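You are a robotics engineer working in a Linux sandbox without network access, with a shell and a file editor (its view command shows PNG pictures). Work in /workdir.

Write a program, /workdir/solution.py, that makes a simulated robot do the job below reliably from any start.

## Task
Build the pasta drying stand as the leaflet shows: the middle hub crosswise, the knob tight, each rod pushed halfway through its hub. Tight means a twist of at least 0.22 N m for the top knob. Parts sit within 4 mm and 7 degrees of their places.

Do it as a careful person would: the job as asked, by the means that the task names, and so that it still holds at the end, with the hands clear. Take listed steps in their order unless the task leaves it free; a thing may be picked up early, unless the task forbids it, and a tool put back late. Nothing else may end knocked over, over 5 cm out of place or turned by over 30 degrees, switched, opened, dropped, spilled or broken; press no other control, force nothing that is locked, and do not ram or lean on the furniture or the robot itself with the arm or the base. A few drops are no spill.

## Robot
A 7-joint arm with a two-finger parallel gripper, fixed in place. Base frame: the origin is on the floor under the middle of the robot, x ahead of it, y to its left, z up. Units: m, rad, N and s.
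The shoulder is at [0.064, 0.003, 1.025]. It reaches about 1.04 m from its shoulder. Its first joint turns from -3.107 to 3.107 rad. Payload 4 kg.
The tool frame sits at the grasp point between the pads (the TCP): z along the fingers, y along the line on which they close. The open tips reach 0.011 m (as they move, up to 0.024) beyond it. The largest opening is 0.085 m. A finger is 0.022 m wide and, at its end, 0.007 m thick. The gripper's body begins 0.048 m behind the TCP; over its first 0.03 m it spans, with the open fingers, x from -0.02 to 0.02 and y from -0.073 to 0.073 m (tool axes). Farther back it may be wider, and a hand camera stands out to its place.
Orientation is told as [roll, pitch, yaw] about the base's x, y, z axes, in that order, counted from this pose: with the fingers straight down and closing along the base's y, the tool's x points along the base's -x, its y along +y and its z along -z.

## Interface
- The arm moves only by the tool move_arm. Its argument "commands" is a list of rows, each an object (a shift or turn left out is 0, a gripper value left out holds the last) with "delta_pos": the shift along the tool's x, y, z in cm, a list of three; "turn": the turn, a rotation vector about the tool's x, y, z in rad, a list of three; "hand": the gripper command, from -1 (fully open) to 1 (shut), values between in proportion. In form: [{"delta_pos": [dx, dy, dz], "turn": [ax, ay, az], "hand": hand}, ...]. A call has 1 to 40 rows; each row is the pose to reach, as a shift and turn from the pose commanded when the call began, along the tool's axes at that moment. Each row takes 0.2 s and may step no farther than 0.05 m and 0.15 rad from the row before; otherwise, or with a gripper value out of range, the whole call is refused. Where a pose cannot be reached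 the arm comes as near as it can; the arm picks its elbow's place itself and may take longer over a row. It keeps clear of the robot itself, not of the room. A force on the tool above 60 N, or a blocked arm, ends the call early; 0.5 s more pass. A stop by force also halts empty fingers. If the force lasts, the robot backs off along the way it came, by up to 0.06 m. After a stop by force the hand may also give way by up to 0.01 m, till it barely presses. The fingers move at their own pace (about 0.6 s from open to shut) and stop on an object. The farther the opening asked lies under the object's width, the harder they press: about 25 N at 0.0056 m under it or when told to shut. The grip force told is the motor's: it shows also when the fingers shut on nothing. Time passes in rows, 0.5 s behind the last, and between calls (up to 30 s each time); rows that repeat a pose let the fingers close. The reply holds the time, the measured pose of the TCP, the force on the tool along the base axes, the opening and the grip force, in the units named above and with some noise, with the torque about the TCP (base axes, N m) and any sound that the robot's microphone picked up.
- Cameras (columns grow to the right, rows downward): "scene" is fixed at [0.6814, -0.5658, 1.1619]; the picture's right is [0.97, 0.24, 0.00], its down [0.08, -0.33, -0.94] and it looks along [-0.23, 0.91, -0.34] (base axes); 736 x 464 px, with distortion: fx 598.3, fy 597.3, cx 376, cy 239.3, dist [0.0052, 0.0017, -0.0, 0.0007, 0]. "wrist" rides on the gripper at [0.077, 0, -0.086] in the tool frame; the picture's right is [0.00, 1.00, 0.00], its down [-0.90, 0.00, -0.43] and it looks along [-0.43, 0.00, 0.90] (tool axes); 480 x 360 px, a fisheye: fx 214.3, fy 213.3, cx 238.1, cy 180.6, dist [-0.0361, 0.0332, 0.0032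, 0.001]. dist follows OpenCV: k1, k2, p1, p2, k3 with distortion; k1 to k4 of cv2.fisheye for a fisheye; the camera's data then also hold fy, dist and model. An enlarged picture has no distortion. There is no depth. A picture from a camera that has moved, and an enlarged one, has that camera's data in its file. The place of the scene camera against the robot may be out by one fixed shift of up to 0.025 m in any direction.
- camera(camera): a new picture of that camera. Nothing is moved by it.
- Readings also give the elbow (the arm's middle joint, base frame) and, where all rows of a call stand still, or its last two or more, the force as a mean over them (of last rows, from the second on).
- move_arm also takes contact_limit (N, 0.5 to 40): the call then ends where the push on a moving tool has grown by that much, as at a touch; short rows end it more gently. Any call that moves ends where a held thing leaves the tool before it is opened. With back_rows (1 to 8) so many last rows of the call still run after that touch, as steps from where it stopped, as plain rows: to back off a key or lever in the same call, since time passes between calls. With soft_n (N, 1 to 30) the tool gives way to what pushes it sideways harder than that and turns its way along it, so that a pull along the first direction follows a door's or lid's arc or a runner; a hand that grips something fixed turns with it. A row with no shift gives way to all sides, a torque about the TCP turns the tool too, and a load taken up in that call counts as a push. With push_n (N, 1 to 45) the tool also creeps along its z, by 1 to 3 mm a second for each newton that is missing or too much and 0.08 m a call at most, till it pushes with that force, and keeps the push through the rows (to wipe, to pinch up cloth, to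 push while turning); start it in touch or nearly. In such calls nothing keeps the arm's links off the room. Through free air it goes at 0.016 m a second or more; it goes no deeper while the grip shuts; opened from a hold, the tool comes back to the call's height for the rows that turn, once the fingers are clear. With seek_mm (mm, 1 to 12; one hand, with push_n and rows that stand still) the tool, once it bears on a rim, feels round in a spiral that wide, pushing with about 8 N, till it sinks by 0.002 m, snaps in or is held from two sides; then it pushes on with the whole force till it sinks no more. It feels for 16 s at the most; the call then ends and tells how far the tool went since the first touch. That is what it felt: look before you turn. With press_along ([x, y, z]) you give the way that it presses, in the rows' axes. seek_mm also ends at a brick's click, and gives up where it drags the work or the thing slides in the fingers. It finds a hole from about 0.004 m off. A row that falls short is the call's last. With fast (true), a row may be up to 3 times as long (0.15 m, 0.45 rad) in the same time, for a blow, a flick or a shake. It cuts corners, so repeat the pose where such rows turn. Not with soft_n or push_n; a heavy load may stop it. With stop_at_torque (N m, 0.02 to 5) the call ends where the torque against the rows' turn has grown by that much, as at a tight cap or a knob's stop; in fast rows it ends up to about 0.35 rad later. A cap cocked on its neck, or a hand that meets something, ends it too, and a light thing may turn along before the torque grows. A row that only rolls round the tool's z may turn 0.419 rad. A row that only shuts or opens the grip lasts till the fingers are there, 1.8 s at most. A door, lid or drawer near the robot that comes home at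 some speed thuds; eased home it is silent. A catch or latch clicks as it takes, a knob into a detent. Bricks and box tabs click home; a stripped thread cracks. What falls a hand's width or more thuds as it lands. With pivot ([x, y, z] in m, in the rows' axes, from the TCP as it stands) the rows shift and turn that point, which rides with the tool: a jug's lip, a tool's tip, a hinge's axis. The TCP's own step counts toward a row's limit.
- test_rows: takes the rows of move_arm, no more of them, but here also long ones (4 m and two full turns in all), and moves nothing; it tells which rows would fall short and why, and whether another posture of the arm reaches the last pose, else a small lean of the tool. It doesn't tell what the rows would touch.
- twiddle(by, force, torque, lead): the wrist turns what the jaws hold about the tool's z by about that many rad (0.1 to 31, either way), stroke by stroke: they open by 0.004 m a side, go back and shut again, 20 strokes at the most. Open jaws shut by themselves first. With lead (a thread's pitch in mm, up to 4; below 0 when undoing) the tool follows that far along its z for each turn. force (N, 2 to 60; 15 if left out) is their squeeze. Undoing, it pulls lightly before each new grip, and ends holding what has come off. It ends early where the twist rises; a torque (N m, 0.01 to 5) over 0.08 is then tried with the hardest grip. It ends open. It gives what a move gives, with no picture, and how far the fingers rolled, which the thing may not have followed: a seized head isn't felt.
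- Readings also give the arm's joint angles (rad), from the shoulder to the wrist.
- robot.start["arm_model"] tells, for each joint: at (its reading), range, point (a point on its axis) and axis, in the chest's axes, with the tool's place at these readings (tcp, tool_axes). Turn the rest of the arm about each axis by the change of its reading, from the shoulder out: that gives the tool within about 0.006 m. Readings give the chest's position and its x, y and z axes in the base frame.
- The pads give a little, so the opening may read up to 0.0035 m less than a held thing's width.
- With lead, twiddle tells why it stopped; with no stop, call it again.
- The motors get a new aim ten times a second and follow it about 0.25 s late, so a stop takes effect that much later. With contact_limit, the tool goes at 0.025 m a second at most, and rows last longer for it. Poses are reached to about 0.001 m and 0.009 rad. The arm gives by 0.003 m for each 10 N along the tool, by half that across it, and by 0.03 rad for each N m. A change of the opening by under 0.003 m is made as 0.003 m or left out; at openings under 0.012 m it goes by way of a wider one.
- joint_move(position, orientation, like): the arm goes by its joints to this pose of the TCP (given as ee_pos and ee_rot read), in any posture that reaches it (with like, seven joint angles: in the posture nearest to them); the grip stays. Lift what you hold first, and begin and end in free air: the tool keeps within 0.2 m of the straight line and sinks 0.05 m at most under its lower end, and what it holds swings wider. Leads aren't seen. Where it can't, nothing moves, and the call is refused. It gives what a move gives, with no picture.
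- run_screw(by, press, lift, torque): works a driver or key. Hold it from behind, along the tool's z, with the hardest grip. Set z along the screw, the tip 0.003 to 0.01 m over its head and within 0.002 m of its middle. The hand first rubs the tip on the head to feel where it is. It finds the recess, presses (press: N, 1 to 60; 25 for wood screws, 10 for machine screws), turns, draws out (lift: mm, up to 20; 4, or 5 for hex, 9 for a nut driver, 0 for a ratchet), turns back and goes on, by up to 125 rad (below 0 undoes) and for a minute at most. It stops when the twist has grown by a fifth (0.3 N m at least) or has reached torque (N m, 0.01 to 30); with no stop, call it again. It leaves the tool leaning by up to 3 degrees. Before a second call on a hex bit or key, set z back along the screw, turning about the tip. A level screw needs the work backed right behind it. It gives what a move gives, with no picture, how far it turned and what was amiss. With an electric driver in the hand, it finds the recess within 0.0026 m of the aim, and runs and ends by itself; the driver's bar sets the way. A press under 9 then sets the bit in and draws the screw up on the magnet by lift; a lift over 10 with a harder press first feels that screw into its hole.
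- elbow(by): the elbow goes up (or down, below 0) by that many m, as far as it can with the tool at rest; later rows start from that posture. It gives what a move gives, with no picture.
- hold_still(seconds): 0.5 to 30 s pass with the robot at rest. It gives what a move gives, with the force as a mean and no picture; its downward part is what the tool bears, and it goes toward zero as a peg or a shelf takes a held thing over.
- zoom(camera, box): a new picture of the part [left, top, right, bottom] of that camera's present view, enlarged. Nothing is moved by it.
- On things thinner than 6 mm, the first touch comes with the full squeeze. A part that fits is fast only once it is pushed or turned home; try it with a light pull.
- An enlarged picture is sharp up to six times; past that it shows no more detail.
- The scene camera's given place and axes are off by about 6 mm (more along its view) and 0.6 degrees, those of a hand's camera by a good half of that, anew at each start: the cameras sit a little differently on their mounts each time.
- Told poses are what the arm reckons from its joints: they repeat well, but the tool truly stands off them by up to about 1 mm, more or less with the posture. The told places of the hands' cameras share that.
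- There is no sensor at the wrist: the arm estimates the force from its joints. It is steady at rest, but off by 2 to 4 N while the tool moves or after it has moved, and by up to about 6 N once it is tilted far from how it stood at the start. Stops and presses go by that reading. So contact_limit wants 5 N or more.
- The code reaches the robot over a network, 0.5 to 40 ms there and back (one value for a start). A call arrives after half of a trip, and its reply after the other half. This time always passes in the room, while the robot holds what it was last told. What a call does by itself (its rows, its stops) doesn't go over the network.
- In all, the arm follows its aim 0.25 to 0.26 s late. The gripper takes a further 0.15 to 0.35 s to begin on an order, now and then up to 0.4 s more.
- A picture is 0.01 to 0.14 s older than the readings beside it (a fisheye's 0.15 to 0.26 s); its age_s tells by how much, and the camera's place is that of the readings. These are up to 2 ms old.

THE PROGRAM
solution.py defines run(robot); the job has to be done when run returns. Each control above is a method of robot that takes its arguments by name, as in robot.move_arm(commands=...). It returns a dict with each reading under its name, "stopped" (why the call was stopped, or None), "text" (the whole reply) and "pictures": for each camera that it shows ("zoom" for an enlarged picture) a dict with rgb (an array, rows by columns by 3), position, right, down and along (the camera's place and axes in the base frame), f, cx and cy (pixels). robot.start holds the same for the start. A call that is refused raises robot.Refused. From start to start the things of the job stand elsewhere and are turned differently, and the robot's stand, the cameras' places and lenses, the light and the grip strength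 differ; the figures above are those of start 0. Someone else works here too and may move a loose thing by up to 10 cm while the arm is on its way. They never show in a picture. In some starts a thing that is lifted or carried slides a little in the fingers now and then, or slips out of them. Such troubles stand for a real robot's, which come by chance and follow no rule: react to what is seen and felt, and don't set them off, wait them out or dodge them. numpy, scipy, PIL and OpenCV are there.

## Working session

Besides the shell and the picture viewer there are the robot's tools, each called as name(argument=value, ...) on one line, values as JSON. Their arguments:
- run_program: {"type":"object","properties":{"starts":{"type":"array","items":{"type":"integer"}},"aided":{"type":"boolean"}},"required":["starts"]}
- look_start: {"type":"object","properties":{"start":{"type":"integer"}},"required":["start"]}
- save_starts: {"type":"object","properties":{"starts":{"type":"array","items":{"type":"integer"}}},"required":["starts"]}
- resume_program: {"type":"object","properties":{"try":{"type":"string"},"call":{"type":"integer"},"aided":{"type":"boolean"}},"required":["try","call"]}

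Start 0 reads:
t: 0.0
ee_pos: [0.4696, -0.0355, 1.067]
ee_rot: [0.001, -0.002, -0.002]
contact_force: [0.0, 0.0, 0.0]
wrist_torque: [0.0, 0.0, 0.0]
grip_width: 0.0852
finger_force: 0.1
joint angles: [2.157, -0.766, 1.422, 1.536, 0.764, 1.696, 2.47]
elbow: [0.2281, -0.233, 1.332]
chest position: [0.0001, 0.0001, 1.0247]
chest axes: [[1.0, 0.0, 0.0], [0.0, 1.0, 0.0], [0.0, 0.0, 1.0]]
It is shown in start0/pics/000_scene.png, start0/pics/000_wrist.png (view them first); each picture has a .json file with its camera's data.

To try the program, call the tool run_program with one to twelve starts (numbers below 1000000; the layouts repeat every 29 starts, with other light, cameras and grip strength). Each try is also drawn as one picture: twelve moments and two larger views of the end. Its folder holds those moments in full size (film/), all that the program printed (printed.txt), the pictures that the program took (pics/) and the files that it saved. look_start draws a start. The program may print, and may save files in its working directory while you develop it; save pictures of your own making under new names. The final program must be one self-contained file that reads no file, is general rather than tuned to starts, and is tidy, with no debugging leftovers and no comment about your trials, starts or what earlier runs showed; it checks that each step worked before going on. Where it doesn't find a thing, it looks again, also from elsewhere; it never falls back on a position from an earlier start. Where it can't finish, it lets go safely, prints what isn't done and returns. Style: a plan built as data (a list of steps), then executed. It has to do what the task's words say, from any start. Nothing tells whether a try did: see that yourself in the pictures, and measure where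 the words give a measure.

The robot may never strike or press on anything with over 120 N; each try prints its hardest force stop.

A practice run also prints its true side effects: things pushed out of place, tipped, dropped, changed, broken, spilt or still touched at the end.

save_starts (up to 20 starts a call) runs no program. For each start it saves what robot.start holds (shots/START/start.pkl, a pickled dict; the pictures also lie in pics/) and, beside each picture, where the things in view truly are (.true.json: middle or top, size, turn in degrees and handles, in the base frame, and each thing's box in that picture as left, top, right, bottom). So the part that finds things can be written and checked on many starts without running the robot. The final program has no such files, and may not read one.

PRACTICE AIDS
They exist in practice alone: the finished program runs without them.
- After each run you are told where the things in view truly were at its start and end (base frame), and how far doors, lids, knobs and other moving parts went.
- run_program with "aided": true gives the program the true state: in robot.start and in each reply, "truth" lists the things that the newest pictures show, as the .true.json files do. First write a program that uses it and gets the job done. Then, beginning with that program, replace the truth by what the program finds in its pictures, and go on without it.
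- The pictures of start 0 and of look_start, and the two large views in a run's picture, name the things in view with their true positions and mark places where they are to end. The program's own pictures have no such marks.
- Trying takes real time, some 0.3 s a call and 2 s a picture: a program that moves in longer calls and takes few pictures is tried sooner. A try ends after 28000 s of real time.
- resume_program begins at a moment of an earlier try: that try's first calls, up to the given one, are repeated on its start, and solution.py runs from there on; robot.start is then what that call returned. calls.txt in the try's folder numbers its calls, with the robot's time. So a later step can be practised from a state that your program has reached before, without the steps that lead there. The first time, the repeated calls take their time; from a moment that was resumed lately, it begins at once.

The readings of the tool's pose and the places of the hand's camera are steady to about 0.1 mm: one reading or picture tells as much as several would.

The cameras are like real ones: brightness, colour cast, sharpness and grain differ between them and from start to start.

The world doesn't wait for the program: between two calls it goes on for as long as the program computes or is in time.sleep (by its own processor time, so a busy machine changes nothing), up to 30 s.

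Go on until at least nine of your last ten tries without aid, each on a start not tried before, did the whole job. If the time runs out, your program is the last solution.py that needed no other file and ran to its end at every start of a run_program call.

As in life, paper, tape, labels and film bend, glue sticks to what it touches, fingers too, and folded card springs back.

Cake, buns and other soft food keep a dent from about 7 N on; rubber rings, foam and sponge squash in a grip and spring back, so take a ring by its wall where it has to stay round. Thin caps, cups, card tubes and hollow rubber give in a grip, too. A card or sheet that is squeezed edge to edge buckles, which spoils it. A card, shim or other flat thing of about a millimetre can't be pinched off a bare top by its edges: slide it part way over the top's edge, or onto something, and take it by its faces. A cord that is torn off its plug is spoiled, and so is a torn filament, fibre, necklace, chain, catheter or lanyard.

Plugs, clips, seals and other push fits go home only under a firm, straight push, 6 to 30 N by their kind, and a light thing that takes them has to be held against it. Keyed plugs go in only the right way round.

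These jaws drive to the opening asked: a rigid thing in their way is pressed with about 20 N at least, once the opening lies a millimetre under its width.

```bash
cd /workdir; ls -laR . | head -50; cat start0/pics/*.json; nproc; python3 -V
```

```text
.:
total 16
drwxr-xr-x  4 agent agent 4096 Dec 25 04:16 .
drwxr-xr-x 22 root  root  4096 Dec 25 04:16 ..
drwxr-xr-x  2 agent agent 4096 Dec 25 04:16 pics
drwxr-xr-x  3 agent agent 4096 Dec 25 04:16 start0

./pics:
total 8
drwxr-xr-x 2 agent agent 4096 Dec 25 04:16 .
drwxr-xr-x 4 agent agent 4096 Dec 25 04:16 ..

./start0:
total 12
drwxr-xr-x 3 agent agent 4096 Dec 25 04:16 .
drwxr-xr-x 4 agent agent 4096 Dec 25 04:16 ..
drwxr-xr-x 2 agent agent 4096 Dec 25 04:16 pics

./start0/pics:
total 868
drwxr-xr-x 2 agent agent   4096 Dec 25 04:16 .
drwxr-xr-x 3 agent agent   4096 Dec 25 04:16 ..
-rw-r--r-- 1 agent agent    273 Jan  1  1970 000_scene.json
-rw-r--r-- 1 agent agent 569919 Jan  1  1970 000_scene.png
-rw-r--r-- 1 agent agent    271 Jan  1  1970 000_wrist.json
-rw-r--r-- 1 agent agent 295324 Jan  1  1970 000_wrist.png
{"position": [0.6814, -0.5658, 1.1619], "right": [0.9704, 0.2413, 0.0], "down": [0.0827, -0.3325, -0.9395], "along": [-0.2267, 0.9117, -0.3426], "f": 598.3, "cx": 376.0, "cy": 239.3, "fy": 597.3, "dist": [0.0052, 0.0017, -0.0, 0.0007, 0], "model": "radial", "age_s": 0.041}{"position": [0.3915, -0.0354, 1.1537], "right": [0.0024, 1.0, 0.0018], "down": [0.9019, -0.0029, 0.4318], "along": [0.4318, 0.0006, -0.9019], "f": 214.3, "cx": 238.1, "cy": 180.6, "fy": 213.3, "dist": [-0.0361, 0.0332, 0.0032, 0.001], "model": "fisheye", "age_s": 0.223}2
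Python 3.13.15
```

View /workdir/start0/pics/000_scene.png

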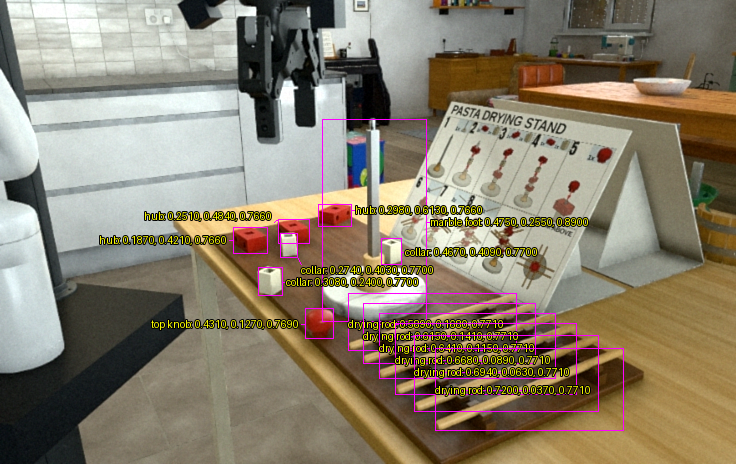

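View /workdir/start0/pics/000_wrist.png

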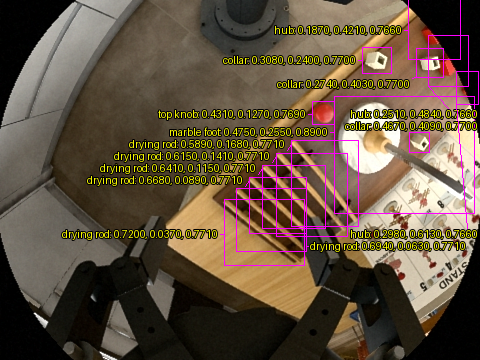

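save_starts(starts=[0,1,2,3,4,5,6,7,8,9,10,11,12,13,14,15,16,17,18,19])

```text
shots/0: start.pkl, pics/000_scene.true.json, pics/000_wrist.true.json
shots/1: start.pkl, pics/000_scene.true.json, pics/000_wrist.true.json
shots/2: start.pkl, pics/000_scene.true.json, pics/000_wrist.true.json
shots/3: start.pkl, pics/000_scene.true.json, pics/000_wrist.true.json
shots/4: start.pkl, pics/000_scene.true.json, pics/000_wrist.true.json
shots/5: start.pkl, pics/000_scene.true.json, pics/000_wrist.true.json
shots/6: start.pkl, pics/000_scene.true.json, pics/000_wrist.true.json
shots/7: start.pkl, pics/000_scene.true.json, pics/000_wrist.true.json
shots/8: start.pkl, pics/000_scene.true.json, pics/000_wrist.true.json
shots/9: start.pkl, pics/000_scene.true.json, pics/000_wrist.true.json
shots/10: start.pkl, pics/000_scene.true.json, pics/000_wrist.true.json
shots/11: start.pkl, pics/000_scene.true.json, pics/000_wrist.true.json
shots/12: start.pkl, pics/000_scene.true.json, pics/000_wrist.true.json
shots/13: start.pkl, pics/000_scene.true.json, pics/000_wrist.true.json
shots/14: start.pkl, pics/000_scene.true.json, pics/000_wrist.true.json
shots/15: start.pkl, pics/000_scene.true.json, pics/000_wrist.true.json
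shots/16: start.pkl, pics/000_scene.true.json, pics/000_wrist.true.json
shots/17: start.pkl, pics/000_scene.true.json, pics/000_wrist.true.json
shots/18: start.pkl, pics/000_scene.true.json, pics/000_wrist.true.json
shots/19: start.pkl, pics/000_scene.true.json, pics/000_wrist.true.json
```

save_starts(starts=[20,21,22,23,24,25,26,27,28])

```text
shots/20: start.pkl, pics/000_scene.true.json, pics/000_wrist.true.json
shots/21: start.pkl, pics/000_scene.true.json, pics/000_wrist.true.json
shots/22: start.pkl, pics/000_scene.true.json, pics/000_wrist.true.json
shots/23: start.pkl, pics/000_scene.true.json, pics/000_wrist.true.json
shots/24: start.pkl, pics/000_scene.true.json, pics/000_wrist.true.json
shots/25: start.pkl, pics/000_scene.true.json, pics/000_wrist.true.json
shots/26: start.pkl, pics/000_scene.true.json, pics/000_wrist.true.json
shots/27: start.pkl, pics/000_scene.true.json, pics/000_wrist.true.json
shots/28: start.pkl, pics/000_scene.true.json, pics/000_wrist.true.json
```

```bash
cd /workdir; ls -R shots/0; cat shots/0/pics/000_scene.true.json; echo; python3 -c "
import pickle,numpy as np
d=pickle.load(open('shots/0/start.pkl','rb'))
for k,v in d.items():
    if k=='pictures':
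        for c,p in v.items(): print(c,{a:(b if a!='rgb' else b.shape) for a,b in p.items()})
    else: print(k,v)
"; pip list 2>/dev/null
```

```text
shots/0:
pics
start.pkl

shots/0/pics:
000_scene.json
000_scene.png
000_scene.true.json
000_wrist.json
000_wrist.png
000_wrist.true.json
{"time_s": 0.0, "things": [{"name": "marble foot", "centre": [0.475, 0.255, 0.89], "size": [0.16, 0.16, 0.276], "yaw": -44.0, "tilt": 0, "foot_top_z": [0.752, 1.028], "box": [322, 119, 426, 321]}, {"name": "collar", "centre": [0.467, 0.409, 0.77], "size": [0.026, 0.026, 0.036], "yaw": -34.0, "tilt": 0, "foot_top_z": [0.752, 0.788], "box": [381, 238, 401, 264]}, {"name": "hub", "centre": [0.187, 0.421, 0.766], "size": [0.066, 0.04, 0.028], "yaw": -40.0, "tilt": 0, "foot_top_z": [0.752, 0.78], "box": [233, 227, 267, 253]}, {"name": "collar", "centre": [0.274, 0.403, 0.77], "size": [0.026, 0.026, 0.036], "yaw": -62.0, "tilt": 0, "foot_top_z": [0.752, 0.788], "box": [280, 233, 297, 257]}, {"name": "hub", "centre": [0.251, 0.484, 0.766], "size": [0.066, 0.04, 0.028], "yaw": -46.0, "tilt": 0, "foot_top_z": [0.752, 0.78], "box": [278, 219, 309, 243]}, {"name": "collar", "centre": [0.308, 0.24, 0.77], "size": [0.026, 0.026, 0.036], "yaw": -104.0, "tilt": 0, "foot_top_z": [0.752, 0.788], "box": [258, 267, 282, 295]}, {"name": "hub", "centre": [0.298, 0.613, 0.766], "size": [0.066, 0.04, 0.028], "yaw": 72.0, "tilt": 0, "foot_top_z": [0.752, 0.78], "box": [318, 204, 351, 226]}, {"name": "drying rod", "centre": [0.589, 0.168, 0.771], "size": [0.01, 0.01, 0.28], "yaw": -45.0, "tilt": 90, "foot_top_z": [0.766, 0.776], "box": [348, 293, 516, 350]}, {"name": "drying rod", "centre": [0.615, 0.141, 0.771], "size": [0.01, 0.01, 0.28], "yaw": -45.0, "tilt": 90, "foot_top_z": [0.766, 0.776], "box": [363, 303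, 535, 363]}, {"name": "drying rod", "centre": [0.641, 0.115, 0.771], "size": [0.01, 0.01, 0.28], "yaw": -45.0, "tilt": 90, "foot_top_z": [0.766, 0.776], "box": [379, 313, 555, 378]}, {"name": "drying rod", "centre": [0.668, 0.089, 0.771], "size": [0.01, 0.01, 0.28], "yaw": -45.0, "tilt": 90, "foot_top_z": [0.766, 0.776], "box": [395, 323, 576, 394]}, {"name": "drying rod", "centre": [0.694, 0.063, 0.771], "size": [0.01, 0.01, 0.28], "yaw": -45.0, "tilt": 90, "foot_top_z": [0.766, 0.776], "box": [414, 335, 598, 411]}, {"name": "drying rod", "centre": [0.72, 0.037, 0.771], "size": [0.01, 0.01, 0.28], "yaw": -45.0, "tilt": 90, "foot_top_z": [0.766, 0.776], "box": [435, 348, 623, 430]}, {"name": "top knob", "centre": [0.431, 0.127, 0.769], "size": [0.038, 0.038, 0.034], "yaw": -98.0, "tilt": 0, "foot_top_z": [0.752, 0.786], "box": [305, 308, 333, 338]}]}
stopped None
text t: 0.0
ee_pos: [0.4696, -0.0355, 1.067]
ee_rot: [0.001, -0.002, -0.002]
contact_force: [0.0, 0.0, 0.0]
wrist_torque: [0.0, 0.0, 0.0]
grip_width: 0.0852
finger_force: 0.1
joint angles: [2.157, -0.766, 1.422, 1.536, 0.764, 1.696, 2.47]
elbow: [0.2281, -0.233, 1.332]
chest position: [0.0001, 0.0001, 1.0247]
chest axes: [[1.0, 0.0, 0.0], [0.0, 1.0, 0.0], [0.0, 0.0, 1.0]]
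t 0.0
ee_pos [0.4696, -0.0355, 1.067]
ee_rot [0.001, -0.002, -0.002]
contact_force [0.0, 0.0, 0.0]
wrist_torque [0.0, 0.0, 0.0]
grip_width 0.0852
finger_force 0.1
joint angles [2.157, -0.766, 1.422, 1.536, 0.764, 1.696, 2.47]
elbow [0.2281, -0.233, 1.332]
chest position [0.0001, 0.0001, 1.0247]
chest axes [[1.0, 0.0, 0.0], [0.0, 1.0, 0.0], [0.0, 0.0, 1.0]]
scene {'position': array([ 0.6814, -0.5658,  1.1619]), 'right': array([0.9704, 0.2413, 0.    ]), 'down': array([ 0.0827, -0.3325, -0.9395]), 'along': array([-0.2267,  0.9117, -0.3426]), 'f': 598.3, 'cx': 376.0, 'cy': 239.3, 'fy': 597.3, 'dist': array([ 0.0052,  0.0017, -0.    ,  0.0007,  0.    ]), 'model': 'radial', 'age_s': 0.041, 'rgb': (464, 736, 3)}
wrist {'position': array([ 0.3915, -0.0354,  1.1537]), 'right': array([0.0024, 1.    , 0.0018]), 'down': array([ 0.9019, -0.0029,  0.4318]), 'along': array([ 4.318e-01,  6.000e-04, -9.019e-01]), 'f': 214.3, 'cx': 238.1, 'cy': 180.6, 'fy': 213.3, 'dist': array([-0.0361,  0.0332,  0.0032,  0.001 ]), 'model': 'fisheye', 'age_s': 0.223, 'rgb': (360, 480, 3)}
arm_model {'at': [2.15758, -0.76672, 1.42262, 1.53659, 0.76393, 1.69611, 2.47034], 'range': [[-3.05433, 3.05433], [-2.19911, 2.19911], [-3.05433, 3.05433], [0.03491, 2.53073], [-3.05433, 3.05433], [-2.04204, 2.04204], [-3.05433, 3.05433]], 'point': [[0.06, 0.0, -0.1284], [0.0645, 0.003, 0.0], [0.1506, -0.115, 0.1515], [0.2281, -0.2333, 0.3074], [0.3868, -0.1016, 0.3383], [0.4691, -0.0362, 0.3517], [0.4692, -0.0359, 0.1843]], 'axis': [[0.0, 0.0, 1.0], [-0.8327, -0.5537, 0.0], [-0.3841, 0.5777, -0.7202], [-0.5174, 0.5114, 0.6861], [-0.7774, -0.616, -0.127], [-0.6211, 0.7838, 0.0], [-0.0016, -0.0012, 1.0]], 'slides': [False, False, False, False, False, False, False], 'tcp': [0.4695, -0.0357, 0.0422], 'tool_axes': [[-1.0, 0.0012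, -0.0016], [0.0012, 1.0, 0.0012], [0.0016, 0.0012, -1.0]]}
```

```bash
cd /workdir; mkdir -p tmp; python3 -c "
from PIL import Image
for g in range(0,29,6):
    W=Image.new('RGB',(736*2,464*3))
    for i in range(6):
        if g+i<29: W.paste(Image.open(f'shots/{g+i}/pics/000_scene.png'),((i%2)*736,(i//2)*464))
    W.save(f'tmp/sc{g}.png')
"
```

```text
(no output)
```

View /workdir/tmp/sc0.png

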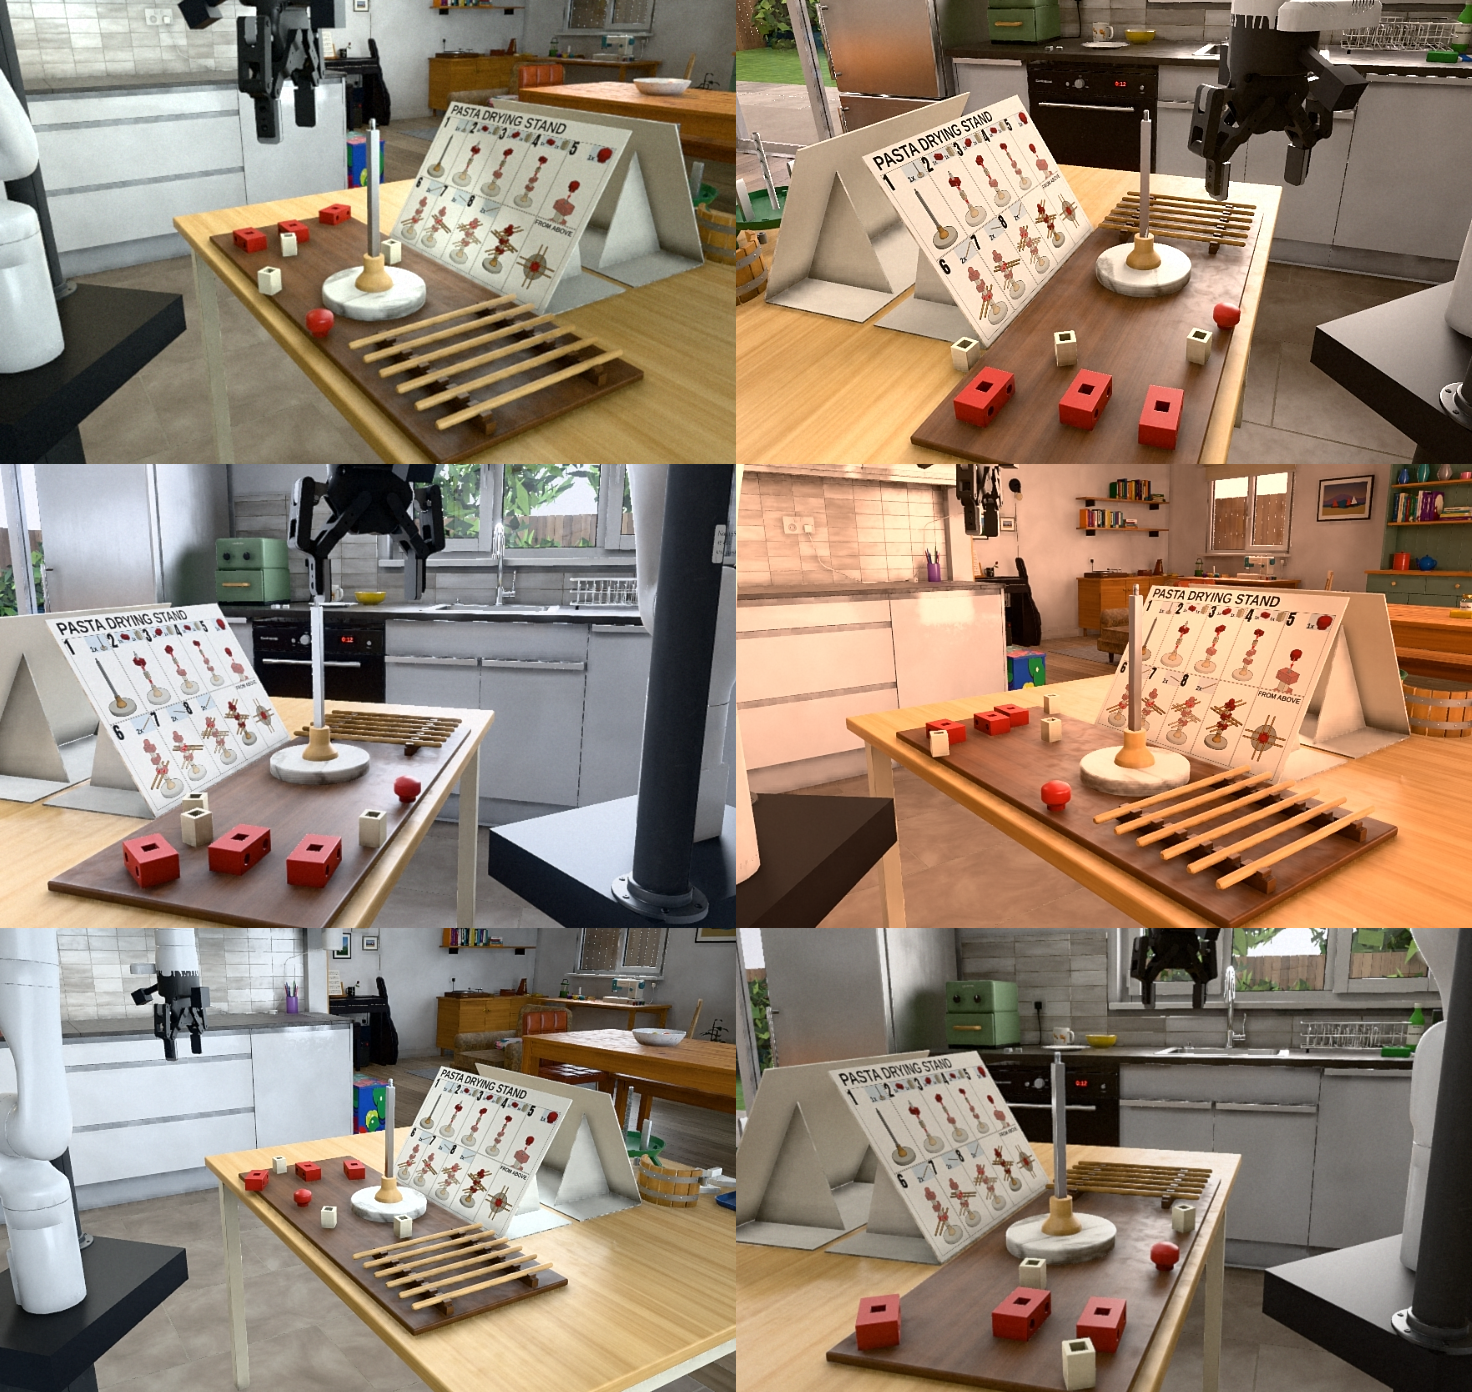

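View /workdir/tmp/sc6.png

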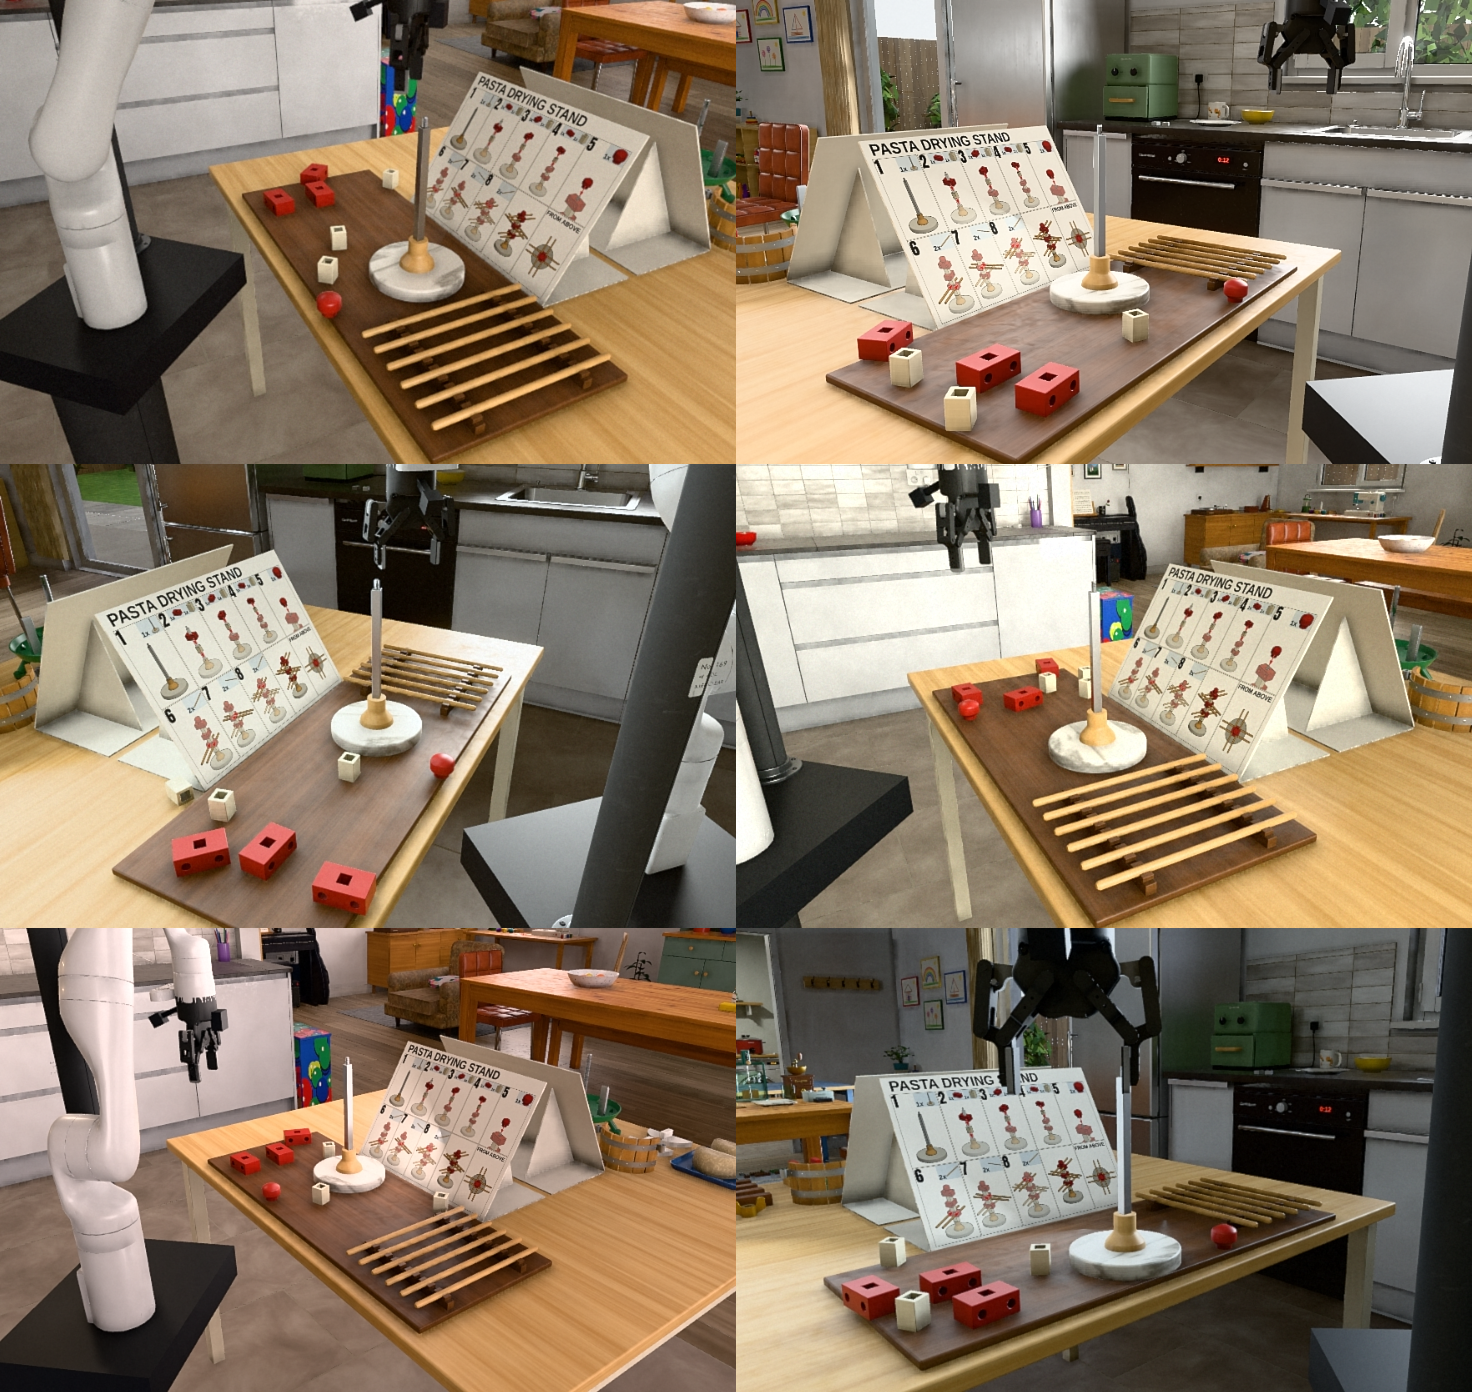

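```bash
cd /workdir; python3 -c "
import json,pickle,numpy as np
for s in range(29):
    t=json.load(open(f'shots/{s}/pics/000_scene.true.json'))['things']
    d=pickle.load(open(f'shots/{s}/start.pkl','rb'))
    f=[x for x in t if x['name']=='marble foot'][0]
    rods=[x for x in t if x['name']=='drying rod']
    by=np.radians(rods[0]['yaw'])
    R=np.array([[np.cos(by),np.sin(by)],[-np.sin(by),np.cos(by)]])
    loc=lambda x:(R@(np.array(x['centre'][:2])-f['centre'][:2])*1000).round().astype(int).tolist()
    print(s,len(t),'foot',f['centre'],f['yaw'],'rodyaw',rods[0]['yaw'],'ee',d['ee_pos'],d['ee_rot'],'sh',d['chest position'])
    print('    ',[(x['name'][:3],loc(x),x['centre'][2],x['tilt']) for x in t if x['name'] not in('marble foot','drying rod')])
    print('    ',[loc(x) for x in rods], set(x['name'] for x in t)-{'marble foot','drying rod','hub','collar','top knob'}, set(tuple(x['size']) for x in t))
"
```

```text
0 14 foot [0.475, 0.255, 0.89] -44.0 rodyaw -45.0 ee [0.4696, -0.0355, 1.067] [0.001, -0.002, -0.002] sh [0.0001, 0.0001, 1.0247]
     [('col', [-115, 103], 0.77, 0), ('hub', [-321, -86], 0.766, 0), ('col', [-247, -37], 0.77, 0), ('hub', [-320, 4], 0.766, 0), ('col', [-107, -129], 0.77, 0), ('hub', [-378, 128], 0.766, 0), ('top', [59, -122], 0.769, 0)]
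     [[142, 19], [180, 18], [216, 18], [254, 19], [291, 19], [327, 19]] set() {(0.026, 0.026, 0.036), (0.01, 0.01, 0.28), (0.16, 0.16, 0.276), (0.066, 0.04, 0.028), (0.038, 0.038, 0.034)}
1 15 foot [0.402, 0.373, 0.89] -126.0 rodyaw -45.0 ee [0.0685, 0.4366, 1.0333] [0.0, 0.0, 0.0] sh [-0.0, 0.0001, 1.0248]
     [('col', [-298, 157], 0.758, 0), ('hub', [-336, -118], 0.766, 0), ('col', [-259, 31], 0.77, 0), ('hub', [-335, -28], 0.766, 0), ('col', [-199, -133], 0.77, 0), ('hub', [-368, 86], 0.766, 0), ('top', [-114, -156], 0.769, 0), ('pas', [-51, -13], 0.756, 0)]
     [[127, -13], [165, -13], [202, -13], [238, -13], [276, -13], [313, -13]] {'pasta board'} {(0.026, 0.026, 0.036), (0.01, 0.01, 0.28), (0.16, 0.16, 0.276), (0.066, 0.04, 0.028), (0.78, 0.31, 0.032), (0.038, 0.038, 0.034)}
2 14 foot [0.466, 0.326, 0.89] -134.0 rodyaw -45.0 ee [0.0786, 0.4273, 1.0519] [0.0, 0.0, 0.0] sh [-0.0, -0.0, 1.0248]
     [('col', [-301, 31], 0.77, 0), ('hub', [-332, -134], 0.766, 0), ('col', [-243, -169], 0.77, 0), ('hub', [-331, -44], 0.766, 0), ('col', [-252, 66], 0.77, 0), ('hub', [-383, 34], 0.766, 0), ('top', [-93, -171], 0.769, 0)]
     [[132, -32], [169, -32], [206, -33], [243, -33], [281, -33], [317, -33]] set() {(0.026, 0.026, 0.036), (0.01, 0.01, 0.28), (0.16, 0.16, 0.276), (0.066, 0.04, 0.028), (0.038, 0.038, 0.034)}
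3 15 foot [0.489, 0.304, 0.89] -139.0 rodyaw -45.0 ee [0.2613, 0.3702, 1.1041] [-0.002, 0.002, -0.001] sh [-0.0001, -0.0, 1.0249]
     [('col', [-278, -173], 0.77, 0), ('hub', [-346, -131], 0.766, 0), ('col', [-227, 9], 0.77, 0), ('hub', [-346, -40], 0.766, 0), ('col', [-380, 116], 0.77, 0), ('hub', [-370, 15], 0.766, 0), ('top', [21, -153], 0.769, 0), ('pas', [-61, -25], 0.756, 0)]
     [[117, -25], [154, -25], [191, -25], [228, -26], [265, -26], [302, -26]] {'pasta board'} {(0.026, 0.026, 0.036), (0.01, 0.01, 0.28), (0.16, 0.16, 0.276), (0.066, 0.04, 0.028), (0.78, 0.31, 0.032), (0.038, 0.038, 0.034)}
4 14 foot [0.484, 0.487, 0.89] 38.0 rodyaw -45.0 ee [0.1092, 0.3601, 1.0836] [0.0, 0.0, 0.0] sh [-0.0001, -0.0001, 1.0248]
     [('col', [22, -151], 0.77, 0), ('hub', [-262, -195], 0.766, 0), ('col', [130, -47], 0.77, 0), ('hub', [-263, -66], 0.766, 0), ('col', [-329, -114], 0.77, 0), ('hub', [-219, 35], 0.766, 0), ('top', [-103, -151], 0.769, 0)]
     [[200, -52], [237, -52], [274, -52], [311, -51], [349, -52], [385, -52]] set() {(0.026, 0.026, 0.036), (0.01, 0.01, 0.28), (0.16, 0.16, 0.276), (0.066, 0.04, 0.028), (0.038, 0.038, 0.034)}
5 15 foot [0.364, 0.424, 0.89] 178.0 rodyaw -45.0 ee [0.4148, 0.198, 1.0954] [0.0, 0.0, 0.0] sh [-0.0001, -0.0, 1.0248]
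     [('col', [-329, -138], 0.77, 0), ('hub', [-243, -135], 0.766, 0), ('col', [106, -161], 0.77, 0), ('hub', [-243, -45], 0.766, 0), ('col', [-158, -22], 0.77, 0), ('hub', [-299, 94], 0.766, 0), ('top', [-48, -163], 0.769, 0), ('pas', [42, -30], 0.756, 0)]
     [[220, -29], [257, -29], [295, -29], [332, -29], [368, -29], [405, -29]] {'pasta board'} {(0.026, 0.026, 0.036), (0.01, 0.01, 0.28), (0.16, 0.16, 0.276), (0.066, 0.04, 0.028), (0.78, 0.31, 0.032), (0.038, 0.038, 0.034)}
6 16 foot [0.482, 0.235, 0.89] 137.0 rodyaw -45.0 ee [0.43, 0.3327, 1.0542] [0.0, 0.0, 0.0] sh [-0.0, -0.0001, 1.0249]
     [('col', [-145, -80], 0.77, 0), ('hub', [-339, -127], 0.766, 0), ('col', [-54, -139], 0.77, 0), ('hub', [-339, -37], 0.766, 0), ('col', [-337, 132], 0.77, 0), ('hub', [-437, -10], 0.766, 0), ('top', [33, -174], 0.769, 0), ('pas', [-54, 237], 0.873, 0), ('pas', [-54, -22], 0.756, 0)]
     [[124, -22], [161, -22], [197, -22], [234, -22], [271, -22], [308, -23]] {'pasta board', 'pasta stand leaflet'} {(0.026, 0.026, 0.036), (0.01, 0.01, 0.28), (0.16, 0.16, 0.276), (0.066, 0.04, 0.028), (0.42, 0.193, 0.265), (0.78, 0.31, 0.032), (0.038, 0.038, 0.034)}
7 15 foot [0.476, 0.416, 0.89] -156.0 rodyaw -45.0 ee [0.4477, 0.1028, 1.0848] [0.0, 0.0, -0.002] sh [-0.0, 0.0002, 1.0249]
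     [('col', [-106, -136], 0.77, 0), ('hub', [-308, -151], 0.766, 0), ('col', [-397, -112], 0.77, 0), ('hub', [-307, -61], 0.766, 0), ('col', [-368, 11], 0.77, 0), ('hub', [-327, 106], 0.766, 0), ('top', [114, -185], 0.769, 0), ('pas', [-23, -45], 0.756, 0)]
     [[156, -45], [193, -46], [230, -46], [267, -46], [303, -46], [340, -46]] {'pasta board'} {(0.026, 0.026, 0.036), (0.01, 0.01, 0.28), (0.16, 0.16, 0.276), (0.066, 0.04, 0.028), (0.78, 0.31, 0.032), (0.038, 0.038, 0.034)}
8 16 foot [0.43, 0.257, 0.89] -28.0 rodyaw -45.0 ee [0.4762, 0.1872, 1.0428] [0.0, 0.0, 0.0] sh [-0.0, -0.0, 1.0247]
     [('col', [-298, 93], 0.77, 0), ('hub', [-346, -133], 0.766, 0), ('col', [-138, -22], 0.77, 0), ('hub', [-337, -16], 0.766, 0), ('col', [-286, 189], 0.753, 90), ('hub', [-378, 59], 0.766, 0), ('top', [-67, -149], 0.769, 0), ('pas', [-52, -1], 0.756, 0), ('pas', [-52, 257], 0.873, 0)]
     [[125, -1], [163, -1], [200, -1], [237, -1], [274, -1], [310, -1]] {'pasta board', 'pasta stand leaflet'} {(0.026, 0.026, 0.036), (0.01, 0.01, 0.28), (0.16, 0.16, 0.276), (0.066, 0.04, 0.028), (0.42, 0.193, 0.265), (0.78, 0.31, 0.032), (0.038, 0.038, 0.034)}
9 15 foot [0.426, 0.361, 0.89] -145.0 rodyaw -45.0 ee [0.195, 0.416, 1.0446] [0.0, -0.002, 0.002] sh [0.0, 0.0, 1.0249]
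     [('col', [-307, 37], 0.77, 0), ('hub', [-330, -129], 0.766, 0), ('col', [-235, 96], 0.77, 0), ('hub', [-252, -37], 0.766, 0), ('col', [-305, 126], 0.77, 0), ('hub', [-411, 77], 0.766, 0), ('top', [-243, -148], 0.769, 0), ('pas', [-45, -23], 0.756, 0)]
     [[133, -23], [170, -23], [208, -23], [245, -23], [281, -23], [318, -23]] {'pasta board'} {(0.026, 0.026, 0.036), (0.01, 0.01, 0.28), (0.16, 0.16, 0.276), (0.066, 0.04, 0.028), (0.78, 0.31, 0.032), (0.038, 0.038, 0.034)}
10 15 foot [0.327, 0.515, 0.89] 46.0 rodyaw -45.0 ee [0.0532, 0.4218, 1.0147] [0.0, 0.0, 0.0] sh [0.0, 0.0, 1.0248]
     [('col', [60, -114], 0.77, 0), ('hub', [-182, -165], 0.766, 0), ('col', [-119, 24], 0.77, 0), ('hub', [-182, -76], 0.766, 0), ('col', [238, 59], 0.77, 0), ('hub', [-250, 13], 0.766, 0), ('top', [-13, -190], 0.769, 0), ('pas', [103, -60], 0.756, 0)]
     [[281, -60], [318, -61], [355, -61], [392, -61], [429, -60], [466, -60]] {'pasta board'} {(0.026, 0.026, 0.036), (0.01, 0.01, 0.28), (0.16, 0.16, 0.276), (0.066, 0.04, 0.028), (0.78, 0.31, 0.032), (0.038, 0.038, 0.034)}
11 14 foot [0.349, 0.434, 0.89] -135.0 rodyaw -45.0 ee [0.0002, 0.4596, 1.033] [0.0, 0.0, 0.0] sh [0.0, 0.0001, 1.0249]
     [('col', [-251, 217], 0.77, 0), ('hub', [-240, -26], 0.766, 0), ('col', [-315, 5], 0.77, 0), ('hub', [-239, 64], 0.766, 0), ('col', [-114, 46], 0.77, 0), ('hub', [-331, 88], 0.766, 0), ('top', [147, -61], 0.769, 0)]
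     [[224, 76], [262, 75], [298, 75], [335, 75], [373, 74], [409, 74]] set() {(0.026, 0.026, 0.036), (0.01, 0.01, 0.28), (0.16, 0.16, 0.276), (0.066, 0.04, 0.028), (0.038, 0.038, 0.034)}
12 15 foot [0.454, 0.451, 0.89] 138.0 rodyaw -45.0 ee [0.4135, 0.2959, 1.1064] [0.0, 0.0, 0.0] sh [-0.0001, -0.0001, 1.0247]
     [('col', [-116, -140], 0.77, 0), ('hub', [-217, -110], 0.766, 0), ('col', [-298, -132], 0.77, 0), ('hub', [-195, 47], 0.766, 0), ('col', [197, 76], 0.77, 0), ('hub', [-208, 124], 0.766, 0), ('top', [10, -123], 0.769, 0), ('pas', [68, -4], 0.756, 0)]
     [[245, -5], [284, -5], [320, -5], [357, -5], [394, -5], [431, -5]] {'pasta board'} {(0.026, 0.026, 0.036), (0.01, 0.01, 0.28), (0.16, 0.16, 0.276), (0.066, 0.04, 0.028), (0.78, 0.31, 0.032), (0.038, 0.038, 0.034)}
13 15 foot [0.417, 0.555, 0.89] -36.0 rodyaw -45.0 ee [0.2067, 0.4111, 1.02] [0.0, 0.0, -0.002] sh [0.0002, -0.0001, 1.0247]
     [('col', [-142, -121], 0.77, 0), ('hub', [-276, -161], 0.766, 0), ('col', [-83, -128], 0.77, 0), ('hub', [-260, -37], 0.766, 0), ('col', [-184, -64], 0.77, 0), ('hub', [-296, 45], 0.766, 0), ('top', [-49, -178], 0.769, 0), ('pas', [8, -57], 0.756, 0)]
     [[187, -57], [223, -57], [260, -57], [298, -57], [334, -57], [371, -57]] {'pasta board'} {(0.026, 0.026, 0.036), (0.01, 0.01, 0.28), (0.16, 0.16, 0.276), (0.066, 0.04, 0.028), (0.78, 0.31, 0.032), (0.038, 0.038, 0.034)}
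14 15 foot [0.375, 0.433, 0.89] 137.0 rodyaw -45.0 ee [0.1505, 0.3448, 1.0987] [0.0, -0.002, 0.003] sh [-0.0001, 0.0001, 1.0248]
     [('col', [-170, -76], 0.77, 0), ('hub', [-316, -179], 0.766, 0), ('col', [-269, -113], 0.77, 0), ('hub', [-302, -29], 0.766, 0), ('col', [-235, -58], 0.77, 0), ('hub', [-320, 88], 0.766, 0), ('top', [-390, -164], 0.769, 0), ('pas', [-39, -36], 0.756, 0)]
     [[139, -36], [176, -36], [213, -36], [250, -36], [287, -37], [324, -37]] {'pasta board'} {(0.026, 0.026, 0.036), (0.01, 0.01, 0.28), (0.16, 0.16, 0.276), (0.066, 0.04, 0.028), (0.78, 0.31, 0.032), (0.038, 0.038, 0.034)}
15 14 foot [0.438, 0.39, 0.89] 125.0 rodyaw -45.0 ee [0.0908, 0.3648, 1.1039] [0.002, 0.0, 0.0] sh [-0.0001, 0.0001, 1.0248]
     [('col', [109, -165], 0.77, 0), ('hub', [-227, -161], 0.766, 0), ('col', [-44, -199], 0.77, 0), ('hub', [-228, -71], 0.766, 0), ('col', [-323, 1], 0.77, 0), ('hub', [-263, 95], 0.766, 0), ('top', [37, -172], 0.769, 0)]
     [[236, -57], [273, -57], [310, -57], [347, -57], [384, -57], [421, -57]] set() {(0.026, 0.026, 0.036), (0.01, 0.01, 0.28), (0.16, 0.16, 0.276), (0.066, 0.04, 0.028), (0.038, 0.038, 0.034)}
16 16 foot [0.405, 0.432, 0.89] 116.0 rodyaw -45.0 ee [0.254, 0.3824, 1.0103] [-0.001, -0.004, 0.002] sh [-0.0, -0.0001, 1.0249]
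     [('col', [-175, 47], 0.77, 0), ('hub', [-313, -116], 0.766, 0), ('col', [-266, 85], 0.77, 0), ('hub', [-313, -25], 0.766, 0), ('col', [-308, 120], 0.77, 0), ('hub', [-373, 43], 0.766, 0), ('top', [28, -163], 0.769, 0), ('pas', [-28, -12], 0.756, 0), ('pas', [-11, 252], 0.873, 0)]
     [[151, -13], [187, -13], [225, -14], [262, -14], [299, -13], [337, -14]] {'pasta board', 'pasta stand leaflet'} {(0.026, 0.026, 0.036), (0.01, 0.01, 0.28), (0.16, 0.16, 0.276), (0.066, 0.04, 0.028), (0.42, 0.193, 0.265), (0.78, 0.31, 0.032), (0.038, 0.038, 0.034)}
17 15 foot [0.559, 0.339, 0.89] 142.0 rodyaw -45.0 ee [0.3882, 0.2463, 1.1188] [0.002, 0.0, 0.0] sh [-0.0001, 0.0002, 1.025]
     [('col', [-102, -191], 0.77, 0), ('hub', [-309, -159], 0.766, 0), ('col', [-151, 10], 0.77, 0), ('hub', [-310, -69], 0.766, 0), ('col', [-234, 67], 0.77, 0), ('hub', [-359, 17], 0.766, 0), ('top', [-198, -141], 0.769, 0), ('pas', [-25, -53], 0.756, 0)]
     [[153, -52], [190, -52], [228, -51], [264, -51], [301, -51], [339, -50]] {'pasta board'} {(0.026, 0.026, 0.036), (0.01, 0.01, 0.28), (0.16, 0.16, 0.276), (0.066, 0.04, 0.028), (0.78, 0.31, 0.032), (0.038, 0.038, 0.034)}
18 14 foot [0.455, 0.448, 0.89] -154.0 rodyaw -45.0 ee [-0.0049, 0.4598, 1.0445] [0.002, 0.0, 0.0] sh [-0.0001, 0.0001, 1.0247]
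     [('col', [-181, -18], 0.77, 0), ('hub', [-320, -108], 0.766, 0), ('col', [-307, 65], 0.77, 0), ('hub', [-320, -18], 0.766, 0), ('col', [-397, -25], 0.77, 0), ('hub', [-396, 123], 0.766, 0), ('top', [-94, -146], 0.769, 0)]
     [[144, -4], [180, -4], [217, -4], [254, -4], [291, -4], [327, -4]] set() {(0.026, 0.026, 0.036), (0.01, 0.01, 0.28), (0.16, 0.16, 0.276), (0.066, 0.04, 0.028), (0.038, 0.038, 0.034)}
19 15 foot [0.496, 0.315, 0.89] 147.0 rodyaw -45.0 ee [0.4495, 0.0887, 1.0379] [0.0, 0.0, 0.0] sh [0.0, 0.0002, 1.0248]
     [('col', [-129, 129], 0.77, 0), ('hub', [-361, -134], 0.766, 0), ('col', [-112, -132], 0.77, 0), ('hub', [-313, 110], 0.766, 0), ('col', [-431, 69], 0.77, 0), ('hub', [-422, 128], 0.766, 0), ('top', [-181, -132], 0.769, 0), ('pas', [-58, 11], 0.756, 0)]
     [[120, 11], [157, 11], [194, 11], [231, 12], [268, 12], [305, 11]] {'pasta board'} {(0.026, 0.026, 0.036), (0.01, 0.01, 0.28), (0.16, 0.16, 0.276), (0.066, 0.04, 0.028), (0.78, 0.31, 0.032), (0.038, 0.038, 0.034)}
20 14 foot [0.373, 0.431, 0.89] 101.0 rodyaw -45.0 ee [-0.0318, 0.3754, 1.0588] [0.0, 0.0, -0.002] sh [-0.0, 0.0002, 1.0246]
     [('col', [31, -187], 0.77, 0), ('hub', [-324, -139], 0.766, 0), ('col', [-387, -49], 0.77, 0), ('hub', [-324, -48], 0.766, 0), ('col', [-359, 95], 0.77, 0), ('hub', [-285, 87], 0.766, 0), ('top', [-139, -156], 0.769, 0)]
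     [[139, -33], [176, -33], [213, -33], [250, -33], [287, -34], [324, -34]] set() {(0.026, 0.026, 0.036), (0.01, 0.01, 0.28), (0.16, 0.16, 0.276), (0.066, 0.04, 0.028), (0.038, 0.038, 0.034)}
21 15 foot [0.376, 0.48, 0.89] 127.0 rodyaw -45.0 ee [0.15, 0.4351, 1.0421] [0.002, -0.002, 0.0] sh [0.0, -0.0001, 1.0248]
     [('col', [-336, 117], 0.77, 0), ('hub', [-263, -130], 0.766, 0), ('col', [-185, -52], 0.77, 0), ('hub', [-263, -40], 0.766, 0), ('col', [-351, -134], 0.77, 0), ('hub', [-246, 30], 0.766, 0), ('top', [-129, -132], 0.769, 0), ('pas', [23, -27], 0.756, 0)]
     [[201, -28], [238, -28], [274, -28], [312, -29], [349, -29], [385, -29]] {'pasta board'} {(0.026, 0.026, 0.036), (0.01, 0.01, 0.28), (0.16, 0.16, 0.276), (0.066, 0.04, 0.028), (0.78, 0.31, 0.032), (0.038, 0.038, 0.034)}
22 16 foot [0.397, 0.387, 0.89] -136.0 rodyaw -45.0 ee [0.3412, 0.3085, 1.0955] [0.0, 0.0, 0.0] sh [-0.0, 0.0001, 1.0246]
     [('col', [-72, -157], 0.77, 0), ('hub', [-223, -134], 0.766, 0), ('col', [-187, 158], 0.758, 0), ('hub', [-168, 79], 0.766, 0), ('col', [-244, 50], 0.77, 0), ('hub', [-255, 132], 0.766, 0), ('top', [103, -146], 0.769, 0), ('pas', [63, -19], 0.756, 0), ('pas', [60, 241], 0.873, 0)]
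     [[241, -19], [278, -19], [315, -19], [352, -20], [389, -20], [426, -20]] {'pasta board', 'pasta stand leaflet'} {(0.026, 0.026, 0.036), (0.01, 0.01, 0.28), (0.16, 0.16, 0.276), (0.066, 0.04, 0.028), (0.42, 0.193, 0.265), (0.78, 0.31, 0.032), (0.038, 0.038, 0.034)}
23 14 foot [0.486, 0.433, 0.89] 141.0 rodyaw -45.0 ee [0.4334, 0.0176, 1.0847] [0.0, 0.0, 0.0] sh [-0.0, 0.0, 1.0248]
     [('col', [-78, -162], 0.77, 0), ('hub', [-252, -120], 0.766, 0), ('col', [-136, 57], 0.77, 0), ('hub', [-252, -30], 0.766, 0), ('col', [-185, 29], 0.77, 0), ('hub', [-292, 84], 0.766, 0), ('top', [109, -153], 0.769, 0)]
     [[210, -15], [248, -15], [285, -15], [322, -15], [359, -15], [395, -15]] set() {(0.026, 0.026, 0.036), (0.01, 0.01, 0.28), (0.16, 0.16, 0.276), (0.066, 0.04, 0.028), (0.038, 0.038, 0.034)}
24 15 foot [0.499, 0.371, 0.89] 112.0 rodyaw -45.0 ee [0.2589, 0.4447, 1.0144] [0.0, 0.0, 0.0] sh [0.0, -0.0, 1.0247]
     [('col', [-361, 110], 0.77, 0), ('hub', [-303, -165], 0.766, 0), ('col', [-204, -169], 0.77, 0), ('hub', [-305, -45], 0.766, 0), ('col', [-148, -165], 0.77, 0), ('hub', [-291, 101], 0.766, 0), ('top', [-64, -163], 0.769, 0), ('pas', [-21, -30], 0.756, 0)]
     [[158, -30], [194, -30], [231, -30], [269, -30], [305, -30], [343, -30]] {'pasta board'} {(0.026, 0.026, 0.036), (0.01, 0.01, 0.28), (0.16, 0.16, 0.276), (0.066, 0.04, 0.028), (0.78, 0.31, 0.032), (0.038, 0.038, 0.034)}
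25 14 foot [0.323, 0.427, 0.89] -122.0 rodyaw -45.0 ee [0.0465, 0.4198, 1.1094] [0.002, 0.0, -0.005] sh [-0.0001, -0.0001, 1.0249]
     [('col', [-233, 51], 0.77, 0), ('hub', [-245, -183], 0.766, 0), ('col', [-245, -16], 0.77, 0), ('hub', [-248, -69], 0.766, 0), ('col', [163, 70], 0.77, 0), ('hub', [-322, 39], 0.766, 0), ('top', [90, -166], 0.769, 0)]
     [[214, -52], [251, -52], [288, -52], [325, -51], [362, -51], [399, -51]] set() {(0.026, 0.026, 0.036), (0.01, 0.01, 0.28), (0.16, 0.16, 0.276), (0.066, 0.04, 0.028), (0.038, 0.038, 0.034)}
26 14 foot [0.371, 0.428, 0.89] 0.0 rodyaw -45.0 ee [0.4562, 0.0521, 1.0792] [0.0, 0.002, 0.0] sh [-0.0002, 0.0001, 1.0249]
     [('col', [59, -148], 0.77, 0), ('hub', [-275, -135], 0.766, 0), ('col', [-59, -163], 0.77, 0), ('hub', [-276, 4], 0.766, 0), ('col', [-180, -98], 0.77, 0), ('hub', [-368, 71], 0.766, 0), ('top', [144, -163], 0.769, 0)]
     [[188, -30], [226, -30], [262, -30], [299, -30], [337, -30], [373, -30]] set() {(0.026, 0.026, 0.036), (0.01, 0.01, 0.28), (0.16, 0.16, 0.276), (0.066, 0.04, 0.028), (0.038, 0.038, 0.034)}
27 16 foot [0.29, 0.339, 0.89] -50.0 rodyaw -45.0 ee [0.2347, 0.3953, 1.082] [0.0, 0.0, 0.0] sh [-0.0, -0.0001, 1.0247]
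     [('col', [-394, 94], 0.77, 0), ('hub', [-296, -23], 0.766, 0), ('col', [-310, 32], 0.77, 0), ('hub', [-185, 178], 0.766, 0), ('col', [-388, -42], 0.77, 0), ('hub', [-286, 211], 0.766, 0), ('top', [-137, -66], 0.769, 0), ('pas', [-12, 84], 0.756, 0), ('pas', [5, 349], 0.873, 0)]
     [[166, 84], [204, 85], [240, 85], [277, 85], [315, 86], [351, 86]] {'pasta board', 'pasta stand leaflet'} {(0.026, 0.026, 0.036), (0.01, 0.01, 0.28), (0.16, 0.16, 0.276), (0.066, 0.04, 0.028), (0.42, 0.193, 0.265), (0.78, 0.31, 0.032), (0.038, 0.038, 0.034)}
28 15 foot [0.38, 0.38, 0.89] 54.0 rodyaw -45.0 ee [0.095, 0.364, 1.0841] [0.0, 0.0, 0.0] sh [0.0002, 0.0, 1.0248]
     [('col', [-206, -63], 0.77, 0), ('hub', [-327, -147], 0.766, 0), ('col', [-386, -41], 0.77, 0), ('hub', [-322, 15], 0.766, 0), ('col', [-214, 32], 0.77, 0), ('hub', [-362, 89], 0.766, 0), ('top', [2, -156], 0.769, 0), ('pas', [-30, -2], 0.756, 0)]
     [[148, -2], [185, -3], [222, -3], [259, -3], [296, -2], [333, -2]] {'pasta board'} {(0.026, 0.026, 0.036), (0.01, 0.01, 0.28), (0.16, 0.16, 0.276), (0.066, 0.04, 0.028), (0.78, 0.31, 0.032), (0.038, 0.038, 0.034)}
```

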